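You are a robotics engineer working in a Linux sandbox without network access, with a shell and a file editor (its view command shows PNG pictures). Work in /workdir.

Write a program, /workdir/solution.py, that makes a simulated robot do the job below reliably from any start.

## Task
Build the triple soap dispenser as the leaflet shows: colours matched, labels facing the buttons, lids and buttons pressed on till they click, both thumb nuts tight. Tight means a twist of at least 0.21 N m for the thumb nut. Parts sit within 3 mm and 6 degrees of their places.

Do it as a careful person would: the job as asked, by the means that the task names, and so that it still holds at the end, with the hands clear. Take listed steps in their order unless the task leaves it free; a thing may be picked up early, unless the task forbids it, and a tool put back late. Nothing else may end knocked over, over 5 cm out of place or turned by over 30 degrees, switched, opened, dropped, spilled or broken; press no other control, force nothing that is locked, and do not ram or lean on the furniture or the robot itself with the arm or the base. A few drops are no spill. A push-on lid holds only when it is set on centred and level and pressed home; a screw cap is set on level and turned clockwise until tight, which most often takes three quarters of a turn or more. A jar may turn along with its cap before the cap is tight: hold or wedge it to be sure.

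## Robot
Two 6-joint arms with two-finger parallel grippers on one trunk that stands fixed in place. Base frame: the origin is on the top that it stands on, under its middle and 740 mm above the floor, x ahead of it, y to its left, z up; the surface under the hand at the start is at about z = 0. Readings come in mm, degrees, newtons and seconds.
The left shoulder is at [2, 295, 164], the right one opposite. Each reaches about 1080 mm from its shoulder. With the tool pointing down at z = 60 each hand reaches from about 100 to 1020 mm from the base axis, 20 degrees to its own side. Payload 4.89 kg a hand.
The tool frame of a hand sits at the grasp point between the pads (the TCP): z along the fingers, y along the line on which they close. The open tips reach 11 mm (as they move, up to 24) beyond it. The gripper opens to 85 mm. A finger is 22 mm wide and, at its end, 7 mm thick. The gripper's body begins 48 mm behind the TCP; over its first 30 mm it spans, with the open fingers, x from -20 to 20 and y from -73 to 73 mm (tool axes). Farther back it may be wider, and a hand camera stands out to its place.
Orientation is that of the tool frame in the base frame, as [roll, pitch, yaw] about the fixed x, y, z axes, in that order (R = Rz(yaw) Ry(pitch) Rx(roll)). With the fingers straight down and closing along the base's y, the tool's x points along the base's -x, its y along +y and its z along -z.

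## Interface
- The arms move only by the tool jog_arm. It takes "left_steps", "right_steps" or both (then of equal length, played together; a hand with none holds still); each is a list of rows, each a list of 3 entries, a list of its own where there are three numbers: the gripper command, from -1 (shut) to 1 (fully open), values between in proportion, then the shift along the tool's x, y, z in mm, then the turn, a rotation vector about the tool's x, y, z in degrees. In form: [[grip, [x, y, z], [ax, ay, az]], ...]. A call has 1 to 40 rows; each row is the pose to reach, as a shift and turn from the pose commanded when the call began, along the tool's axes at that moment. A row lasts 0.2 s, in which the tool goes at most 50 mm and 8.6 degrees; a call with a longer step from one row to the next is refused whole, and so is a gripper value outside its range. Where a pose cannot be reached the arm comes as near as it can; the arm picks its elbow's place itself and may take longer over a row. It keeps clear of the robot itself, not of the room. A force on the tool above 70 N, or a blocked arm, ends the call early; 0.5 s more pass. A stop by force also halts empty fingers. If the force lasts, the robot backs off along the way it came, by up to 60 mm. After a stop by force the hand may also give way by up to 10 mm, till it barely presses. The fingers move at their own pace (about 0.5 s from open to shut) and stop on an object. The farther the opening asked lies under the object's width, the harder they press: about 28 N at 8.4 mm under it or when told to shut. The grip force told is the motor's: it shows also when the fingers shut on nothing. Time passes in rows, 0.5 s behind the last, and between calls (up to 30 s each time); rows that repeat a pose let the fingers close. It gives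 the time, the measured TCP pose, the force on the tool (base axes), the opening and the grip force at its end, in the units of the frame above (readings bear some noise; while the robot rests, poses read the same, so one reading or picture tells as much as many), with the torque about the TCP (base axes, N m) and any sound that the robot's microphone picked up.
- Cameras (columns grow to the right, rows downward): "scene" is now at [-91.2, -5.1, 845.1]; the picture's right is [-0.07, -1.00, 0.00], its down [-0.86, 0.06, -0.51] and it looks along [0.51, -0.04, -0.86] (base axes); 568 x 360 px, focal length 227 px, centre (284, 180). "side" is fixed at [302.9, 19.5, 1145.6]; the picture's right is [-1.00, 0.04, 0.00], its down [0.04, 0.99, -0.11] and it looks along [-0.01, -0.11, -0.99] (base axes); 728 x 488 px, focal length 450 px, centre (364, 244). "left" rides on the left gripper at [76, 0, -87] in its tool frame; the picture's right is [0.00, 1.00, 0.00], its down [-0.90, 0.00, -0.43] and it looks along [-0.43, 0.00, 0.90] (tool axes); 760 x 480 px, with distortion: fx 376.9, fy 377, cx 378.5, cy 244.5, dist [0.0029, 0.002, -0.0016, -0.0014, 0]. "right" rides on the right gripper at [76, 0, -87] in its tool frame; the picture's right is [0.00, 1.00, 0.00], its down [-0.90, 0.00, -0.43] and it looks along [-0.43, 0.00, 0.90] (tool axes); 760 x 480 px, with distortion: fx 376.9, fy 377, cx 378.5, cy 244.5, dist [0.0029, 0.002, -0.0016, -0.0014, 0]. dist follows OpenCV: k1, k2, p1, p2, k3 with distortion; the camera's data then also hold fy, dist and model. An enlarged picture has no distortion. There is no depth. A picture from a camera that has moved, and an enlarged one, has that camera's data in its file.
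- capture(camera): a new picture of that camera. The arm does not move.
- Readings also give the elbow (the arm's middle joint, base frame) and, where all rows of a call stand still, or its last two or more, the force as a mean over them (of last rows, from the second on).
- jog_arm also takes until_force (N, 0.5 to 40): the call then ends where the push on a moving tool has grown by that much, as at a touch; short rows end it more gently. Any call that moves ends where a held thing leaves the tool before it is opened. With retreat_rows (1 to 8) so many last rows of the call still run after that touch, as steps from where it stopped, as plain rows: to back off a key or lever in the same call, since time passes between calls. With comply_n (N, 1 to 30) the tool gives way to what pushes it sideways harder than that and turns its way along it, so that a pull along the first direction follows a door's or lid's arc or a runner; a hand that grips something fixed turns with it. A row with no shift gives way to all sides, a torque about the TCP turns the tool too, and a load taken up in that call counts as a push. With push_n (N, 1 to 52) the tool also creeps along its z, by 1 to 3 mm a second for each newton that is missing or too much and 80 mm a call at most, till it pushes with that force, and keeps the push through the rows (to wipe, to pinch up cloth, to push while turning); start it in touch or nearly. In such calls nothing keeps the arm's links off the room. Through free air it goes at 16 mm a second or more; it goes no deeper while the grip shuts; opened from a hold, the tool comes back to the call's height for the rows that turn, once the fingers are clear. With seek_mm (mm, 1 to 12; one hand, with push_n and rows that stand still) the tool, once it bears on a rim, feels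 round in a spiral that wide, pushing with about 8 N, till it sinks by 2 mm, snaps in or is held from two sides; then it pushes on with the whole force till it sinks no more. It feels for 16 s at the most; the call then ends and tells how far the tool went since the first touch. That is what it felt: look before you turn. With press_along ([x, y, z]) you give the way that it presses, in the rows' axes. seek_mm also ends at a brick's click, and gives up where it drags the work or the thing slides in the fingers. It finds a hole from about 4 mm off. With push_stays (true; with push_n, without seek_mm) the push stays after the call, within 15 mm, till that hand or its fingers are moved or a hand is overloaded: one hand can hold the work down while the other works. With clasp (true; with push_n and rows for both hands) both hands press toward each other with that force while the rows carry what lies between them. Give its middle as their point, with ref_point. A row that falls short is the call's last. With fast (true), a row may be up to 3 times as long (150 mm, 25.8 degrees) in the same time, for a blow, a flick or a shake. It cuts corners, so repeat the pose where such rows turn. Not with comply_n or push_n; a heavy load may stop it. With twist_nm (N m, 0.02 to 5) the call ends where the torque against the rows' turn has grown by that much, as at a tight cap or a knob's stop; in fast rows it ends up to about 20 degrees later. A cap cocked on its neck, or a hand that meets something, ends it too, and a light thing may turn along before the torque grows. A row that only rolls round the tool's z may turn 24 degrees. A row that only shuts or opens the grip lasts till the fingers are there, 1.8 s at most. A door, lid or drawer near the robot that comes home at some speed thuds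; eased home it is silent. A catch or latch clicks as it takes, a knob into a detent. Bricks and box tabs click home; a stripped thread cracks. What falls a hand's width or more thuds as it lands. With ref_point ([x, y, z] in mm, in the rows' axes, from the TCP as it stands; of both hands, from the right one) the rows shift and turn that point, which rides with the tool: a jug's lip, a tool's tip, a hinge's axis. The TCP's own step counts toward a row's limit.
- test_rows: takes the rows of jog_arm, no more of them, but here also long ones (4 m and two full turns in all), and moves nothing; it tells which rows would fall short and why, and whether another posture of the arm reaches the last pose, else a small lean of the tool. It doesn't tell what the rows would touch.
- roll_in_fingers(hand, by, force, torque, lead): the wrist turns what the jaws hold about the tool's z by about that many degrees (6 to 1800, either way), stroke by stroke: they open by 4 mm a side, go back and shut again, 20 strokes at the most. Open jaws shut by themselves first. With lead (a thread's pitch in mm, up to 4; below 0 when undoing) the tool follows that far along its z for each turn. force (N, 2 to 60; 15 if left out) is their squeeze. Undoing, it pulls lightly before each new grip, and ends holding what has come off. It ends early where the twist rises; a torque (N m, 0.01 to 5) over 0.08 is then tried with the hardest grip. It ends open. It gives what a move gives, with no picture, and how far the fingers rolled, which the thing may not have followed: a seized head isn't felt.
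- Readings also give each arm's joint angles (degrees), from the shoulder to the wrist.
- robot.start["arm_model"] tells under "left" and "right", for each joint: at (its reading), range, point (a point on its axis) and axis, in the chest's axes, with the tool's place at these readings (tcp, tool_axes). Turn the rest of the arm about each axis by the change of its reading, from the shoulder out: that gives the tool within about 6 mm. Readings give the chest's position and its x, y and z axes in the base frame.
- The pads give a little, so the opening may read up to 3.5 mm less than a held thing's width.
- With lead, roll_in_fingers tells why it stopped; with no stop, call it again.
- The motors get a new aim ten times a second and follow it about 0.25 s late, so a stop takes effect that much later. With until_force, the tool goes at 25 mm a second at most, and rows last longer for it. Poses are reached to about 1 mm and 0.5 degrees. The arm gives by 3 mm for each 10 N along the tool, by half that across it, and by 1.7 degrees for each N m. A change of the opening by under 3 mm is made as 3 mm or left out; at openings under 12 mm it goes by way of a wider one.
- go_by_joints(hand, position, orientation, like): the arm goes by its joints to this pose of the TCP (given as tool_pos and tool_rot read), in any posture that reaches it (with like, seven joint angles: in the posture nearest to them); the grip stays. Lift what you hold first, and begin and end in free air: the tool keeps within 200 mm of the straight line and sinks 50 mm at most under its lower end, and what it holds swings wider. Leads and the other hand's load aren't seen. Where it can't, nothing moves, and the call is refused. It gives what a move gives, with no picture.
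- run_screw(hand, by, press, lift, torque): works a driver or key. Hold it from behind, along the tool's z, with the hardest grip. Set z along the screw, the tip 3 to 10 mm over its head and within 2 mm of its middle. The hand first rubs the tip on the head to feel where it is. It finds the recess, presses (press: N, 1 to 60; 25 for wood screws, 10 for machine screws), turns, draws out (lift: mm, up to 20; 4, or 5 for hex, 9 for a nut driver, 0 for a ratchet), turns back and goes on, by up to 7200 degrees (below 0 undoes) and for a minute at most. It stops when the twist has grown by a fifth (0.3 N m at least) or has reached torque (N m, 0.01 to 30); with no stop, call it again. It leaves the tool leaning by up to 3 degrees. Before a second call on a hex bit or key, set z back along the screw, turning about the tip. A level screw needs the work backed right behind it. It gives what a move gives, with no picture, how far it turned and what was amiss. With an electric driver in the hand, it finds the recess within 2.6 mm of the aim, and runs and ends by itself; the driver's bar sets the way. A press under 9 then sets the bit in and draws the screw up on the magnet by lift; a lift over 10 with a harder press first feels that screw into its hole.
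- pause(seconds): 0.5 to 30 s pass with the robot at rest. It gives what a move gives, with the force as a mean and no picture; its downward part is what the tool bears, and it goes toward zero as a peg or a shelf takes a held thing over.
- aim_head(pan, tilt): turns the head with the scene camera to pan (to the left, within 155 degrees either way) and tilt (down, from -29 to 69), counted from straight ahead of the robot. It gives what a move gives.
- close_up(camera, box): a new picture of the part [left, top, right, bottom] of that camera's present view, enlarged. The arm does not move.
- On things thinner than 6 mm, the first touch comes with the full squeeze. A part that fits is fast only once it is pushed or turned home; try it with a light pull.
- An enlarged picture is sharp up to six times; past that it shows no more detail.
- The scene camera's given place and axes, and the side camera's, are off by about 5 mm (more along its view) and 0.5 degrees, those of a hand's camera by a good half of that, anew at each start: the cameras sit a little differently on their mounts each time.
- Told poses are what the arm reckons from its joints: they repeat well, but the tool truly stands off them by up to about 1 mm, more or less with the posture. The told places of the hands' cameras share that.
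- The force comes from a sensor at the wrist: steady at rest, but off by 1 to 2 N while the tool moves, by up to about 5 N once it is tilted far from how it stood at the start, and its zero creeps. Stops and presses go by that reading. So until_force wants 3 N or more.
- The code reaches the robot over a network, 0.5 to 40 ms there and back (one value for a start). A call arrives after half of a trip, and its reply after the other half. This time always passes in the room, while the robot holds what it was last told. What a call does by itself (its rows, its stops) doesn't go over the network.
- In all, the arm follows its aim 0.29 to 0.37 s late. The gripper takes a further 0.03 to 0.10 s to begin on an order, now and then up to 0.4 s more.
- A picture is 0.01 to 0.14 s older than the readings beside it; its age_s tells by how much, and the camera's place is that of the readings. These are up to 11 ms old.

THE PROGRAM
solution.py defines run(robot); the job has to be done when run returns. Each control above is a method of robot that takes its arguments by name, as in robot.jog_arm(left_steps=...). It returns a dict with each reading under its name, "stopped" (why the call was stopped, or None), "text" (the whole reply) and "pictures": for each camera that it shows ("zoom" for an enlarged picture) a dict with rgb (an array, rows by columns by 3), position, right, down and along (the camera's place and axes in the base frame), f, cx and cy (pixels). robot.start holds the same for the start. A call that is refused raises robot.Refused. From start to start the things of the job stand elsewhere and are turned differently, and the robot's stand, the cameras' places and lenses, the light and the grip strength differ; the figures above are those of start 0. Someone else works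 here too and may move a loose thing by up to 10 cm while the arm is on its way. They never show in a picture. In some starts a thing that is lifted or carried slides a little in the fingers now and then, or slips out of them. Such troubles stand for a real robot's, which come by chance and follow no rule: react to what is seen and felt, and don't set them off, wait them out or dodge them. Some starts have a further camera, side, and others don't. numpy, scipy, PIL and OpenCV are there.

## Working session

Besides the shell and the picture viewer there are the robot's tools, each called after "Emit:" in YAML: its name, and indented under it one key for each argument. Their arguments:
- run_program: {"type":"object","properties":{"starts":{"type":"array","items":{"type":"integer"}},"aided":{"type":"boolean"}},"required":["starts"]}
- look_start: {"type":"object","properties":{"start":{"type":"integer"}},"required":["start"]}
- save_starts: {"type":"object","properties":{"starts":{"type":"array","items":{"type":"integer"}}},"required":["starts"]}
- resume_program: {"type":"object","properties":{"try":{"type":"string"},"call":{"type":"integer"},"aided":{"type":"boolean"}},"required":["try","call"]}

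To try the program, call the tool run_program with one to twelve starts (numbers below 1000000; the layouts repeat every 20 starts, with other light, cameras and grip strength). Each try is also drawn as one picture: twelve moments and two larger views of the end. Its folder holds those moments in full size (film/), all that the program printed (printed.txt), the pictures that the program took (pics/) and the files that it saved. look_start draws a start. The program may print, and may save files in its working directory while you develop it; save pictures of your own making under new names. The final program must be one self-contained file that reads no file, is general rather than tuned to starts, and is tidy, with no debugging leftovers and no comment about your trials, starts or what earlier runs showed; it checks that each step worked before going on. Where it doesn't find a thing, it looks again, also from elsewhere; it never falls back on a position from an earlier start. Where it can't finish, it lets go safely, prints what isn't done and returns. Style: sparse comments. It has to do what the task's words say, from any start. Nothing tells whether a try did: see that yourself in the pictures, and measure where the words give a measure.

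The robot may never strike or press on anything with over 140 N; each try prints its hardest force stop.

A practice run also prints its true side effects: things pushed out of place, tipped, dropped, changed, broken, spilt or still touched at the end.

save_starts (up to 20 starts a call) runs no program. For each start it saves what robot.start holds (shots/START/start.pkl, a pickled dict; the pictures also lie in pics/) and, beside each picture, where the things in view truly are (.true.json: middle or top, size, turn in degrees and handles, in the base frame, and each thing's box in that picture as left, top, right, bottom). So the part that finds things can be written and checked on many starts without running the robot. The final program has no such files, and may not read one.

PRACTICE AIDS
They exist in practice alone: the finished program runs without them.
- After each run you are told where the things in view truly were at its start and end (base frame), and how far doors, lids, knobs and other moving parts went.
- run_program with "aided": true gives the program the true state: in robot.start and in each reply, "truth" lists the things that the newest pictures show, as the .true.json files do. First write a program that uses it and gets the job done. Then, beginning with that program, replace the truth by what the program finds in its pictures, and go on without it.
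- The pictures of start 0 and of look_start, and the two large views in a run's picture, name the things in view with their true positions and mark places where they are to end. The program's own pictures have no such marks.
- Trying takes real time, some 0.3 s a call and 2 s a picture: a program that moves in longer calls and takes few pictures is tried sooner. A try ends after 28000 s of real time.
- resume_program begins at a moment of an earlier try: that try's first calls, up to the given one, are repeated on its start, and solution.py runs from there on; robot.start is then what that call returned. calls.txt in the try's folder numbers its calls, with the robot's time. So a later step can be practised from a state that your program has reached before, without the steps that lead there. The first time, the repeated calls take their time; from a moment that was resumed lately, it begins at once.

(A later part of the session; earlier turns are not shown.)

```bash
cd /workdir && ls && wc -l src/*.py && cat src/a_core.py src/b_shapes.py
```

```text
ba.py
dev.py
g1.py
g2.py
g3.py
lib0.py
mk.sh
mont.py
notes.py
pics
runs
shots
solution.py
src
start0
summ.py
t1.py
t2.py
vm.py
  140 src/a_core.py
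  102 src/b_shapes.py
  222 src/c_vision.py
  171 src/d_find.py
  174 src/e_arm.py
  294 src/f_job.py
   26 src/z_debug.py
 1129 total
"""Builds the triple soap dispenser: nozzles, valves, tanks, lids, buttons, lock bar, thumb nuts.

Lengths are in mm, angles in degrees, poses are 4 x 4 matrices in the base frame.
"""
import copy
import functools
import itertools
from collections import namedtuple

import cv2
import numpy as np
from scipy import ndimage
from scipy.optimize import least_squares
from scipy.spatial import cKDTree
from scipy.spatial.transform import Rotation

# ---------------------------------------------------------------- poses

UP = np.array([0.0, 0.0, 1.0])


def turn(vector):
    return Rotation.from_rotvec(np.array(vector, float), degrees=True).as_matrix()


def turn_of(matrix):
    return Rotation.from_matrix(matrix[:3, :3]).as_rotvec(degrees=True)


def pose(place=(0, 0, 0), axes=None, yaw=0.0):
    T = np.eye(4)
    T[:3, :3] = turn([0, 0, yaw]) if axes is None else axes
    T[:3, 3] = place
    return T


def inv(T):
    return pose(-T[:3, :3].T @ T[:3, 3], T[:3, :3].T)


def apply(T, points):
    return np.asarray(points, float) @ T[:3, :3].T + T[:3, 3]


def yaw_of(T):
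    return np.degrees(np.arctan2(T[1, 0], T[0, 0]))


def tilt_of(T):
    return np.degrees(np.arccos(np.clip(T[2, 2], -1, 1)))


def wrap(angle, period=360.0):
    return (angle + period / 2) % period - period / 2


def norm(v):
    return np.linalg.norm(v, axis=-1)


def unit(v):
    v = np.asarray(v, float)
    return v / np.maximum(norm(v), 1e-9)[..., None]


def raised(T, by):
    return pose([0, 0, by]) @ T


def pointing_down(place, yaw=0.0, lean=0.0):
    """Tool pose; at yaw 0 the hand camera is on the robot's side, lean 25 makes it look straight down."""
    return pose(place, turn([0, 0, yaw]) @ np.diag([-1.0, 1.0, -1.0]) @ turn([0, lean, 0]))


# ---------------------------------------------------------------- shapes

class Solid:
    """A closed surface through a run of rings, listed from the bottom outside upward."""

    def __init__(self, rings, hollow=False, at=None):
        m, n = len(rings), len(rings[0])
        self.points = np.concatenate(rings)
        if at is not None:
            self.points = apply(at, self.points)
        faces = []
        for i, j in itertools.product(range(m if hollow else m - 1), range(n)):
            low, high, k = i * n, (i + 1) % m * n, (j + 1) % n
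            faces += [(low + j, low + k, high + k), (low + j, high + k, high + j)]
        if not hollow:
            top = (m - 1) * n
            faces += [f for j in range(1, n - 1) for f in ((0, j + 1, j), (top, top + j, top + j + 1))]
        self.faces = np.array(faces)
        a, b, c = self.points[self.faces.T]
        self.normals = unit(np.cross(b - a, c - a))
        self.levels = (self.normals * a).sum(1)
        owner = {(f[k], f[(k + 1) % 3]): i for i, f in enumerate(faces) for k in range(3)}
        self.edges = np.array([(p, q, i, owner[q, p]) for (p, q), i in owner.items()])

    def moved(self, T):
        other = copy.copy(self)
        other.points, other.normals = apply(T, self.points), self.normals @ T[:3, :3].T
        other.levels = self.levels + other.normals @ T[:3, 3]
        return other

    def facing(self, eye):
        return self.normals @ eye > self.levels

    def outline(self, eye):
        """Ends of the outline's edges, and their trust: a face seen at a grazing angle mirrors what lies beside it."""
        front = self.facing(eye)
        edges = self.edges[front[self.edges[:, 2]] & ~front[self.edges[:, 3]]]
        a, b = self.points[edges[:, 0]], self.points[edges[:, 1]]
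        ray = unit(a - eye)
        third = self.points[self.faces[edges[:, 2]]].sum(1) - 2 * a - b
        width = abs((third * unit(np.cross(b - a, ray))).sum(1))
        grazed = (abs((self.normals[edges[:, 2]] * ray).sum(1)) < 0.3) & (width > 0.45) & (width < 4)
        return a, b, np.where(grazed, 0.2, 1.0)


def lathe(profile, **options):
    a = np.linspace(0, 2 * np.pi, 28, endpoint=False)
    return Solid([np.c_[r * np.cos(a), r * np.sin(a), np.full(28, z)] for r, z in profile], **options)


def block(hx, hy, radius, profile, **options):
    """A rounded box; the profile lists (inset, height)."""
    rings = []
    for inset, z in profile:
        r = max(radius - inset, 0.05)
        rings.append(np.array([(sx * (hx - inset - r) + r * np.cos(a), sy * (hy - inset - r) + r * np.sin(a), z)
                               for k, (sx, sy) in enumerate(((1, 1), (-1, 1), (-1, -1), (1, -1)))
                               for a in (k + np.linspace(0, 1, 5 if radius > 0.5 else 2)) * np.pi / 2]))
    return Solid(rings, **options)


def box(x, y, z):
    return block((x[1] - x[0]) / 2, abs(y[1] - y[0]) / 2, 0, [(0, z[0]), (0, z[1])],
                 at=pose([sum(x) / 2, sum(y) / 2, 0]))


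COLOURS = ("yellow", "red", "blue")
TRAY, DECK, SHOULDER, STUD_TOP = 4.0, 78.0, 169.0, 195.0
PITCH, POST, TAB, TAB_TOP = 70.0, 112.0, 47.2, 93.5


def frame_shape():
    """Origin on the table under the middle pocket, x toward the blue one, the buttons at -y."""
    shape = [(box((-125, 125), (-57, 40), (DECK - 6, DECK)), "metal"),
             (box((-124, 124), (-50, 39), (4, DECK - 6)), None),
             (box((-125, 125), (-58, 68), (0, 4)), None)]
    for k, colour in enumerate(COLOURS):
        x = (k - 1) * PITCH
        rim = [(0, 0), (0, 8.2), (0.8, 9), (1.6, 9), (3.1, 7.5), (3.1, 0)]
        tab = [(0, DECK), (0, TAB_TOP - 1), (1, TAB_TOP)]
        shape += [(block(29.9, 29.9, 3.6, rim, hollow=True, at=pose([x, 0, DECK])), colour),
                  (block(15.7, 2.2, 0, tab, at=pose([x, -TAB, 0])), "metal")]
    post = [(7, DECK), (7, SHOULDER), (3.9, SHOULDER), (3.9, STUD_TOP - 1), (3, STUD_TOP)]
    return shape + [(lathe(post, at=pose([x, 0, 0])), "metal") for x in (-POST, POST)]


@functools.lru_cache(None)
def part_shape(kind, colour=None):
    """Origin in the middle of the underside; a tank's label is at -y."""
    if kind == "nozzle":
        return [(lathe([(3.9, 0), (10.35, 10), (10.35, 28), (16, 28), (16, 31), (12, 31), (12, 41.8), (10.8, 43),
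                        (9.3, 43), (8, 41.7), (8, 29)]), "grey")]
    if kind == "valve":
        return [(lathe([(6.3, 0), (7.3, 1), (7.3, 10.9), (6.3, 11.9), (4.9, 11.9), (4.9, 19.3), (6.3, 20.7),
                        (6.3, 30), (5.3, 31)]), "green")]
    if kind == "tank":
        wall = [(0.8, 0), (0, 0.8), (0, 71.2), (0.8, 72), (1.8, 72), (3, 70.8), (3, 0)]
        return [(block(26, 26, 3.2, wall, hollow=True), colour), (box((-23.2, 23.2), (-23.2, 23.2), (3.5, 6.5)), None)]
    if kind == "lid":
        return [(block(22.6, 22.6, 1.5, [(1, 0), (0, 1), (0, 6)]), colour),
                (block(26, 26, 3.2, [(0, 6), (0, 11), (1, 12)]), colour),
                (lathe([(9, 12), (9, 23), (8, 24)]), colour)]
    if kind == "button":
        return [(block(20, 7, 3.2, [(0, 0), (0, 23.2), (1.8, 25)]), colour)]
    if kind == "bar":
        holes = [(lathe([(5.2, 8), (5.2, 8.05)], at=pose([x, 0, 0])), "metal") for x in (-POST, POST)]
        return [(block(123, 13, 0, [(0, 0), (0, 8)]), "metal")] + holes
    return [(lathe([(4.3, 0), (14, 0), (15, 1), (15, 11), (14, 12), (4.3, 12)], hollow=True), "black")]


def tip_reach(opening):
    """How far the finger tips stand beyond the TCP."""
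    return np.sqrt(57.5 ** 2 - (opening / 2 - 5.5) ** 2) - 33.0


@functools.lru_cache(64)
def gripper_shape(opening):
    """Convex pieces in the tool frame; the first two are the pads, the last is the camera."""
    half, tip = opening / 2, tip_reach(opening)
    arc = np.linspace(0, np.pi / 2, 5)
    pad = np.r_[[[-10.85, tip - 37.5], [10.85, tip - 37.5]],
                np.c_[6.1 + 4.75 * np.cos(arc), tip - 4.75 + 4.75 * np.sin(arc)],
                np.c_[-6.1 - 4.75 * np.sin(arc), tip - 4.75 + 4.75 * np.cos(arc)]]
    swing = np.arctan2(tip + 33, half - 5.5) - 0.99
    knee = np.array([30.6 + 31.7 * np.cos(swing), -83.5 + 31.7 * np.sin(swing)])
    outer = np.array([[half + 14, tip - 37.5], [half + 2, tip - 37.5], [25, -92], knee + [5, -5], knee + [6, 2],
                      [half + 31, tip - 48]])
    inner = np.array([[half + 14, tip - 42], [half + 1.5, tip - 40], [7, -78], [20, -82]])
    sides = [turn([0, 0, 0]), turn([0, 0, 180])]
    shape = [(Solid([np.c_[pad, np.full(len(pad), y)] for y in (half, half + 7.5)],
                    at=pose(axes=side @ turn([90, 0, 0]))), "black") for side in sides]
    for side in sides:
        at = pose(axes=side @ np.array([[0, 0, 1], [1, 0, 0], [0, 1, 0]]))
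        back = np.array([[half + 14.5, tip - 6], [half + 7, tip - 6], [half + 7, tip - 40], [half + 14.5, tip - 40]])
        shape += [(Solid([np.c_[edge, np.full(len(edge), x)] for x in (-width, width)], at=at), None)
                  for edge, width in ((back, 8), (outer, 14), (inner, 19.5))]
    return shape + [(solid, None) for solid in (
        box((-19.5, 19.5), (-40, 40), (-95, -60)), lathe([(40, -290), (38, -99), (26, -88)]),
        box((-58, -30), (-17, 17), (-130, -82)), box((30, 100), (-18, 18), (-130, -80)))]


@functools.lru_cache(None)
def surface_points(solid, spacing=3.0):
    points = []
    for a, b, c in solid.points[solid.faces]:
        n = int(max(norm(b - a), norm(c - a)) / spacing) + 1
        u, v = np.triu_indices(n + 1)
        points.append(a + np.outer(u / n, b - a) + np.outer((v - u) / n, c - a))
    points = np.concatenate(points)
    return points[np.unique(np.round(points / spacing), axis=0, return_index=True)[1]]


def clearance(tool, opening, cloud):
    """Distance from the gripper to the nearest of the points, at most 30."""
    points = apply(inv(tool), cloud)
    points = points[(abs(points[:, :2]) < (130, 105)).all(1) & (points[:, 2] < 55)]
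    least = 30.0
    for solid, _ in gripper_shape(round(opening)):
        gap = norm(np.maximum(0, np.maximum(solid.points.min(0) - points, points - solid.points.max(0))))
        near = gap < max(least, 0.01)
        if near.any():
            planes = (points[near] @ solid.normals.T - solid.levels).max(1)
            least = min(least, np.where(gap[near] > 0, np.maximum(planes, gap[near]), planes).min())
    return least


FRAME = frame_shape()
```

```bash
cd /workdir && cat src/c_vision.py src/d_find.py
```

```text
# ---------------------------------------------------------------- pictures

HUES = {"red": (2, 17), "yellow": (45, 15), "green": (140, 35), "blue": (226, 28)}


class View:
    """A picture with its camera; mount is the correction to the camera's told place."""

    def __init__(self, picture, mount=np.eye(4), gains=np.ones(3)):
        axes = np.array([picture["right"], picture["down"], picture["along"]], float).T
        self.told = pose(picture["position"], Rotation.from_matrix(axes).as_matrix())
        self.T = self.told @ mount
        self.focal = np.array([picture["f"], picture.get("fy", picture["f"])], float)
        self.centre = np.array([picture["cx"], picture["cy"]], float) - 0.5
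        self.dist = np.array(picture.get("dist", np.zeros(5)), float)
        self.rgb = cv2.GaussianBlur(np.asarray(picture["rgb"], np.float32), (0, 0), 0.6) * np.float32(gains)
        self.size = np.array(self.rgb.shape[1::-1])
        self.tool = None
        self.hands = []
        self.maps = {}

    @property
    def eye(self):
        return self.T[:3, 3]

    def project(self, points, camera=None):
        q = apply(inv(self.T if camera is None else camera), points)
        x, y = np.moveaxis(q[..., :2] / np.maximum(q[..., 2:], 1.0), -1, 0)
        k1, k2, p1, p2, k3 = self.dist
        r = np.minimum(x * x + y * y, 4.0)
        g = 1 + r * (k1 + r * (k2 + r * k3))
        near = r < 4.0
        bent = [x * g + near * (2 * p1 * x * y + p2 * (r + 2 * x * x)),
                y * g + near * (p1 * (r + 2 * y * y) + 2 * p2 * x * y)]
        return np.stack(bent, -1) * self.focal + self.centre

    def rays(self, pixels):
        flat = ((np.asarray(pixels, float) - self.centre) / self.focal).reshape(-1, 1, 2)
        flat = cv2.undistortPoints(flat, np.eye(3), self.dist).reshape(-1, 2)
        return np.c_[flat, np.ones(len(flat))] @ self.T[:3, :3].T

    def on_level(self, pixels, z):
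        rays = self.rays(pixels)
        return self.eye + rays * ((z - self.eye[2]) / np.minimum(rays[:, 2:], -1e-3))

    def scale(self, point):
        """Pixels per mm at that point."""
        return self.focal[0] / max((np.asarray(point) - self.eye) @ self.T[:3, 2], 20.0)

    def inside(self, pixels, margin=0.0):
        return ((pixels >= margin) & (pixels <= self.size - 1 - margin)).all(-1)

    def sample(self, pixels, image=None):
        pixels = np.float32(pixels)
        return cv2.remap(self.rgb if image is None else image, pixels[..., 0], pixels[..., 1], cv2.INTER_LINEAR,
                         borderMode=cv2.BORDER_REPLICATE)

    def likeness(self, material):
        """How much each pixel looks like the material, from 0 to 1."""
        if material not in self.maps:
            self.maps[material] = np.float32(np.clip(self._likeness(material), 0, 1))
        return self.maps[material]

    def _likeness(self, material):
        if material in HUES:
            hue, saturation, value = cv2.split(cv2.cvtColor(self.rgb, cv2.COLOR_RGB2HSV))
            middle, width = HUES[material]
            floor = {"yellow": 0.38, "red": 0.2}.get(material, 0.17)
            return (np.clip((width - abs(wrap(hue - middle))) / 6 + 0.5, 0, 1)
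                    * np.clip((saturation * value / (value + 4) - floor) / 0.22, 0, 1))
        if material == "black":
            grey = self.rgb.max(2)
            return (0.62 - grey / np.percentile(grey, 70)) / 0.25 + 0.5
        return np.zeros(self.rgb.shape[:2])

    def first_hit(self, pixels, bodies):
        """Depth and index of the nearest of the (solid, material, pose) bodies behind each pixel."""
        rays = self.rays(pixels)
        depth, index = np.full(len(rays), np.inf), np.full(len(rays), -1)
        for i, (solid, _, T) in enumerate(bodies):
            eye = apply(inv(T), self.eye)
            d = rays @ T[:3, :3] + 1e-12
            low, high = (solid.points.min(0) - eye) / d, (solid.points.max(0) - eye) / d
            near = np.flatnonzero(np.maximum(np.minimum(low, high).max(1), 0) <= np.maximum(low, high).min(1))
            front = solid.facing(eye)
            if not len(near) or not front.any():
                continue
            a, b, c = solid.points[solid.faces[front].T] - eye
            d = d[near]
            through = (d @ np.cross(a, b).T <= 0) & (d @ np.cross(b, c).T <= 0) & (d @ np.cross(c, a).T <= 0)
            reach = (solid.normals[front] * a).sum(1) / np.minimum(d @ solid.normals[front].T, -1e-9)
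            reach = np.where(through, reach, np.inf).min(1)
            closer = reach < depth[near]
            depth[near[closer]], index[near[closer]] = reach[closer], i
        return depth, index


def placed(shape, T):
    return [(solid, material, T) for solid, material in shape]


class Outline:
    """Points on the visible outline of a shape in a view, and the picture's edges beside them."""

    def __init__(self, view, shape, T, others=(), count=240):
        self.view = view
        eye = apply(inv(T), view.eye)
        lines = [(*solid.outline(eye), k) for k, (solid, material) in enumerate(shape) if material]
        a, b, trust = (np.concatenate([line[i] for line in lines]) for i in range(3))
        piece = np.concatenate([np.full(len(line[0]), line[3]) for line in lines])
        ends = np.r_[0, np.cumsum(norm(np.cross(b - a, unit(a - eye))))]
        along = np.interp((np.arange(count) + 0.5) * ends[-1] / count, ends, np.arange(len(ends)))
        k = along.astype(int)
        points, tangents, piece = a[k] + (b - a)[k] * (along - k)[:, None], unit(b - a)[k], piece[k]
        pixels = view.project(apply(T, points))
        step = unit(view.project(apply(T, points + 0.1 * tangents)) - pixels)
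        normals = np.c_[-step[:, 1], step[:, 0]]
        bodies = placed(shape, T) + list(others) + view.hands
        depth = apply(inv(view.T) @ T, points)[:, 2]
        materials = np.array([body[1] or "" for body in bodies] + [""])
        keep = view.inside(pixels, 4) & (depth > 20)
        keep &= view.first_hit(pixels - 0.05 * normals, bodies)[0] > depth - 1.5
        behind, beside = view.first_hit(pixels + 2.5 * normals, bodies)
        keep &= (behind > depth - 4 * depth / view.focal[0] - 2) & (view.first_hit(pixels - 2 * normals, bodies)[1] < len(shape))
        keep &= (materials[beside] != materials[piece]) | np.isin(materials[piece], ("grey", "metal"))
        keep &= ~((beside >= len(bodies) - len(view.hands)) & (materials[piece] == "black"))
        self.points, self.pixels, self.normals = points[keep], pixels[keep], normals[keep]
        self.materials, self.piece, self.trust = materials[piece][keep], piece[keep], trust[k][keep]
        self.seen = keep.mean()

    def search(self, reach):
        """Rates each spot across the outline, up to reach pixels away, as the shape's edge."""
        self.offsets = np.arange(-np.ceil(reach) - 3, np.ceil(reach) + 3.1, 0.5)
        lines = self.pixels[:, None] + self.normals[:, None] * self.offsets[:, None]
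        colours = self.view.sample(lines)
        slope = ndimage.gaussian_filter1d(colours, 1.4, axis=1, order=1, mode="nearest") * 2
        level = ndimage.uniform_filter1d(colours.mean(2), 17, axis=1, mode="nearest") + 15
        light = slope.mean(2)
        tint = norm(slope - light[..., None])
        self.contrast = np.hypot(light, 2 * tint)
        self.rating = 1 - np.exp(-self.contrast / level / 0.04)
        for material in set(self.materials) & {*HUES, "black"}:
            rows = self.materials == material
            if material == "black":
                self.contrast[rows] = np.maximum(light[rows], 0)
                self.rating[rows] = 1 - np.exp(-self.contrast[rows] / level[rows] / 0.1)
            else:
                self.contrast[rows] = np.hypot(0.3 * light[rows], tint[rows])
            like = self.view.sample(lines[rows], self.view.likeness(material))
            before, after = np.roll(like, 4, 1), np.roll(like, -5, 1)
            self.rating[rows] *= np.clip(1.5 * (before - (material != "black") * after), 0, 1)
        c = self.contrast
        left, right = np.roll(c, 1, 1), np.roll(c, -1, 1)
        self.rating *= (c >= left) & (c > right) & (abs(self.offsets) <= reach)
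        self.spots = self.offsets + 0.25 * np.clip((right - left) / np.maximum(2 * c - left - right, 1e-6), -1, 1)
        return self

    def shift(self, T, camera=None):
        return ((self.view.project(apply(T, self.points), camera) - self.pixels) * self.normals).sum(1)

    def match(self, shift, spread):
        """The best edge near each shifted point, and its weight."""
        weights = self.rating * np.exp(-0.5 * ((self.spots - shift[:, None]) / spread) ** 2)
        best = weights.argmax(1)
        rows = np.arange(len(best))
        return self.spots[rows, best], weights[rows, best]


def align(outlines, shifts, sigmas, spread, start=None):
    """Finds the parameters x, kept near 0 by their sigmas, with which shifts(x) lays the outlines on edges."""
    sigmas = np.array(sigmas, float)
    x = np.zeros(len(sigmas)) if start is None else np.array(start, float)
    free = np.flatnonzero(sigmas > 0)
    first = x.copy()
    base = np.concatenate(shifts(x))
    slopes = np.array([(np.concatenate(shifts(x + 0.01 * np.eye(len(x))[i])) - base) / 0.01 for i in free]).T
    cuts = np.cumsum([len(o.points) for o in outlines])[:-1]
    trust = np.concatenate([o.trust for o in outlines])
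    prior = np.diag(1.5 / sigmas[free] ** 2)
    for width in np.geomspace(max(spread, 0.8), 0.8, 12):
        now = base + slopes @ (x - first)[free]
        spots, weights = map(np.concatenate, zip(*[o.match(s, width) for o, s in zip(outlines, np.split(now, cuts))]))
        weighted = slopes.T * weights * trust
        x[free] += np.linalg.solve(weighted @ slopes + prior, weighted @ (spots - now) - prior @ x[free])
    return x


def nudged(T, x, axes=np.eye(3), about=(0, 0, 0)):
    """T shifted by x[:3] and turned by x[3:6] about its own point, both along the given axes."""
    pivot = apply(T, about)
    spin = turn(axes @ x[3:6])
    return pose(pivot + axes @ x[:3] - spin @ pivot, spin) @ T


def agreement(views, shape, T, others=(), count=240, slack=0.35):
    """The share of the outline that is visible and lies on edges, and the share that is visible."""
    weights, trust, seen = [], [], 0.0
    for view in views:
        outline = Outline(view, shape, T, others, count)
        if len(outline.points) >= 8:
            spread = max(1.0, slack * view.scale(apply(T, outline.points.mean(0))))
            weights += list(outline.search(3 * spread).match(np.zeros(len(outline.points)), spread)[1])
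            trust += list(outline.trust)
            seen = max(seen, outline.seen)
    return (float(np.average(weights, weights=trust)) if weights else 0.0), seen


def fit(views, shape, T, sigmas, reaches=(4.0, 1.5), others=(), axes=np.eye(3), about=(0, 0, 0), count=240):
    """The pose near T at which the shape's outline suits the views best, and how well it does."""
    x = np.zeros(6)
    for reach in reaches:
        now = nudged(T, x, axes, about)
        outlines = [o for o in (Outline(view, shape, now, others, count) for view in views) if len(o.points) >= 8]
        if not outlines:
            return T, 0.0
        pixels = max(2.5, max(reach * o.view.scale(apply(now, o.points.mean(0))) for o in outlines))
        x = align([o.search(pixels) for o in outlines],
                  lambda x: [o.shift(nudged(T, x, axes, about)) for o in outlines], sigmas, 0.7 * pixels, x)
    T = nudged(T, x, axes, about)
    return T, agreement(views, shape, T, others, count)[0]


# ---------------------------------------------------------------- finding things

COMPASS = np.array([[np.cos(a), np.sin(a)] for a in np.radians(np.arange(0, 360, 15))])
FLAT = [15, 15, 1, 0, 0, 10]


def roughness(view):
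    grey = view.rgb.mean(2)
    smooth = cv2.GaussianBlur(grey, (0, 0), 3)
    return cv2.medianBlur(np.uint8(np.clip(1000 * abs(grey - smooth) / (smooth + 20), 0, 255)), 9) / 1000


def colour_gains(view):
    """Gains that make the speckled table top a faintly warm grey."""
    rgb = view.rgb
    speckled = cv2.erode(np.uint8(roughness(view) > 0.03), np.ones((9, 9), np.uint8)) > 0
    plain = (rgb.min(2) > 0.6 * rgb.max(2)) & (rgb.min(2) > 50)
    grey = np.median(rgb[speckled & plain if (speckled & plain).sum() > 5000 else plain], 0)
    return grey.mean() / grey * [1.02, 1.0, 0.98]


def blueness(view, blur):
    rgb = cv2.GaussianBlur(view.rgb, (0, 0), blur)
    return (rgb[..., 2] - rgb[..., 0]) / (rgb[..., 2] + rgb[..., 0] + 5)


def masks(view, material):
    if material in HUES:
        return [view.likeness(material) > 0.35]
    grey = cv2.GaussianBlur(view.rgb.max(2), (0, 0), 1.2)
    grey /= np.percentile(grey, 70)
    plain = sum(view.likeness(colour) for colour in HUES) < 0.7
    if material == "black":
        return [plain & (grey < level) for level in (0.4, 0.52, 0.64)]
    blue = blueness(view, 1.2)
    found = [plain & (blue > level) for level in (-0.05, -0.02, 0.01, 0.03)]
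    if material == "metal":
        found += [plain & (blue > -0.05) & (roughness(view) < 0.03), plain & (grey > 1.25)]
    return found


def blobs(view, material, known=(), least=40):
    """Outer corners of the patches of that material which no known body accounts for."""
    found = []
    for mask in masks(view, material):
        mask = np.uint8(mask)
        if material in HUES:
            mask = cv2.morphologyEx(mask, cv2.MORPH_CLOSE, np.ones((3, 3), np.uint8))
        else:
            mask = cv2.morphologyEx(mask, cv2.MORPH_OPEN, cv2.getStructuringElement(cv2.MORPH_ELLIPSE, (5, 5)))
        hulls = [cv2.convexHull(c) for c in cv2.findContours(mask, cv2.RETR_LIST, cv2.CHAIN_APPROX_SIMPLE)[0]
                 if cv2.contourArea(c, True) < -least]
        found += [hull[:, 0].astype(float) for hull in hulls]
    if not found:
        return []
    hit = view.first_hit([(c.min(0) + c.max(0)) / 2 for c in found], list(known) + view.hands)[1]
    return [corners for corners, index in zip(found, hit) if index < 0]


def lay_on_blob(view, corners, points, poses):
    """Slides each pose on its level till its points span the blob; gives (misfit in mm, pose), the best first."""
    span = (corners @ COMPASS.T).max(0) + 0.5
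    clouds = np.array([apply(T, points) for T in poses])
    middles = (clouds.min(1) + clouds.max(1)) / 2
    centre = (corners.min(0) + corners.max(0)) / 2
    spot = view.on_level([centre], middles[0, 2])[0]
    shifts = np.array([view.on_level([centre], m[2])[0] - m for m in middles])
    slopes = COMPASS @ (view.project(spot + np.eye(3)[:2]) - view.project(spot)).T
    for _ in range(3):
        gaps = span - (view.project(clouds + shifts[:, None]) @ COMPASS.T).max(1)
        shifts[:, :2] += gaps @ np.linalg.pinv(slopes).T
    misfit = np.sqrt((gaps ** 2).mean(1)) / view.scale(spot)
    return [(misfit[i], pose(shifts[i]) @ poses[i]) for i in np.argsort(misfit)]


def corners_of(shape):
    return np.concatenate([solid.points for solid, _ in shape])


def on_table(T):
    return 60 < T[0, 3] < 720 and abs(T[1, 3]) < 620


def find_frame(view, shape, known=()):
    """The frame's pose from any two of its coloured stations; shape includes what has been fitted."""
    stations = []
    for k, colour in enumerate(COLOURS):
        x = (k - 1) * PITCH
        points = corners_of([piece for piece in shape if piece[1] == colour]) - [x, 0, 0]
        yaws = range(0, 360 if points[:, 1].min() < -40 else 90, 10)
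        for corners in blobs(view, colour, known, 60):
            misfit, T = lay_on_blob(view, corners, points, [pose(yaw=a) for a in yaws])[0]
            if misfit < 9 and on_table(T):
                stations.append((x, T[:3, 3], misfit))
    guesses = [(p[2] + q[2] + abs(norm(q[1] - p[1]) - (q[0] - p[0])), p, q)
               for p, q in itertools.combinations(stations, 2) if q[0] > p[0]]
    best = None, 0.0
    for misfit, p, q in sorted(guesses, key=lambda g: g[0])[:5]:
        if misfit < 30 and best[1] < 0.6:
            d = q[1] - p[1]
            guess = pose((p[1] + q[1]) / 2, yaw=np.degrees(np.arctan2(d[1], d[0]))) @ pose([-(p[0] + q[0]) / 2, 0, 0])
            best = max(best, fit([view], shape, guess, [15, 15, 3, 0, 0, 8], (10, 5, 2), known, count=900),
                       key=lambda b: b[1])
    return best[0] if best[1] > 0.45 else None


def find_trays(view, level):
    """Pose and half sizes of the beige trays that lie wholly in view."""
    x, y = np.mgrid[0:760:2, -700:700:2]
    pixels = view.project(np.stack([x, y, np.full(x.shape, 10)], -1))
    beige = (blueness(view, 2) < level) & (sum(view.likeness(colour) for colour in HUES) < 0.5)
    mask = np.uint8((view.sample(pixels, np.float32(beige)) > 0.5) & view.inside(pixels))
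    mask = cv2.morphologyEx(mask, cv2.MORPH_OPEN, np.ones((3, 3), np.uint8))
    trays = []
    for contour in cv2.findContours(mask, cv2.RETR_EXTERNAL, cv2.CHAIN_APPROX_SIMPLE)[0]:
        (column, row), (wide, high), angle = cv2.minAreaRect(contour)
        if 128 < min(wide, high) < 146 and 140 < max(wide, high) < 162 and cv2.contourArea(contour) > 0.6 * wide * high:
            trays.append((pose([2 * row, 2 * column - 700, 0], yaw=-angle), np.array([high, wide])))
    return trays


def brightness(view, shape, T):
    """How bright the shape's place is beside the picture's usual level."""
    hull = cv2.convexHull(np.int32(view.project(apply(T, corners_of(shape)))))
    mask = cv2.fillConvexPoly(np.zeros(view.rgb.shape[:2], np.uint8), hull, 1) > 0
    grey = view.rgb.max(2)
    return np.median(grey[mask]) / np.percentile(grey, 70) if mask.any() else 1.0


def find_parts(view, shape, rests, known=()):
    """(rating, pose) for each place where the shape is seen lying; rests(place) gives the poses it may have there."""
    found = []
    points, material = corners_of(shape), shape[0][1]
    allowed = np.clip(0.1 * np.ptp(points, axis=0).max(), 3, 8)
    for corners in blobs(view, material, known):
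        place = view.on_level([corners.mean(0)], 20)[0]
        size = np.ptp(corners @ COMPASS.T, axis=0).max() / view.scale(place)
        if not 0.3 < size / norm(np.ptp(points, axis=0)) < 1.6:
            continue
        misfit, guess = lay_on_blob(view, corners, points, rests(place))[0]
        if misfit < allowed and on_table(guess):
            T, rating = fit([view], shape, guess, FLAT, (3 + misfit, 2), known)
            light = brightness(view, shape, T)
            if rating > 0.4 and not (material == "grey" and light < 0.55) and not (material == "black" and light > 0.6):
                found.append((rating - 0.15 * misfit / allowed, T))
    best = []
    for rating, T in sorted(found, key=lambda f: -f[0]):
        if all(norm((T - other)[:2, 3]) > 15 for _, other in best):
            best.append((rating, T))
    return best


def label_turn(views, colour, T, known=()):
    """The turn that brings the tank's -y side onto its label, or None if the views don't tell."""
    x, z = np.mgrid[-16:17:4, 28:54:3].reshape(2, -1)
    shares = {}
    for view, angle in itertools.product(views, (0, 90, 180, 270)):
        side = T @ pose(yaw=angle)
        points = apply(side, np.c_[x, np.full(len(x), -26.2), z])
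        if unit(view.eye - points.mean(0)) @ side[:3, 1] < -0.3:
            pixels = view.project(points)
            seen = view.inside(pixels, 2)
            seen &= view.first_hit(pixels, list(known) + view.hands)[0] > apply(inv(view.T), points)[:, 2]
            if seen.mean() > 0.4:
                shares[angle] = (view.sample(pixels[seen, None], view.likeness(colour)) < 0.3).mean()
    pale = [angle for angle, share in shares.items() if share > 0.6]
    if not pale and len(shares) == 3:
        return 540 - sum(shares)
    return pale[0] if len(pale) == 1 else None
```

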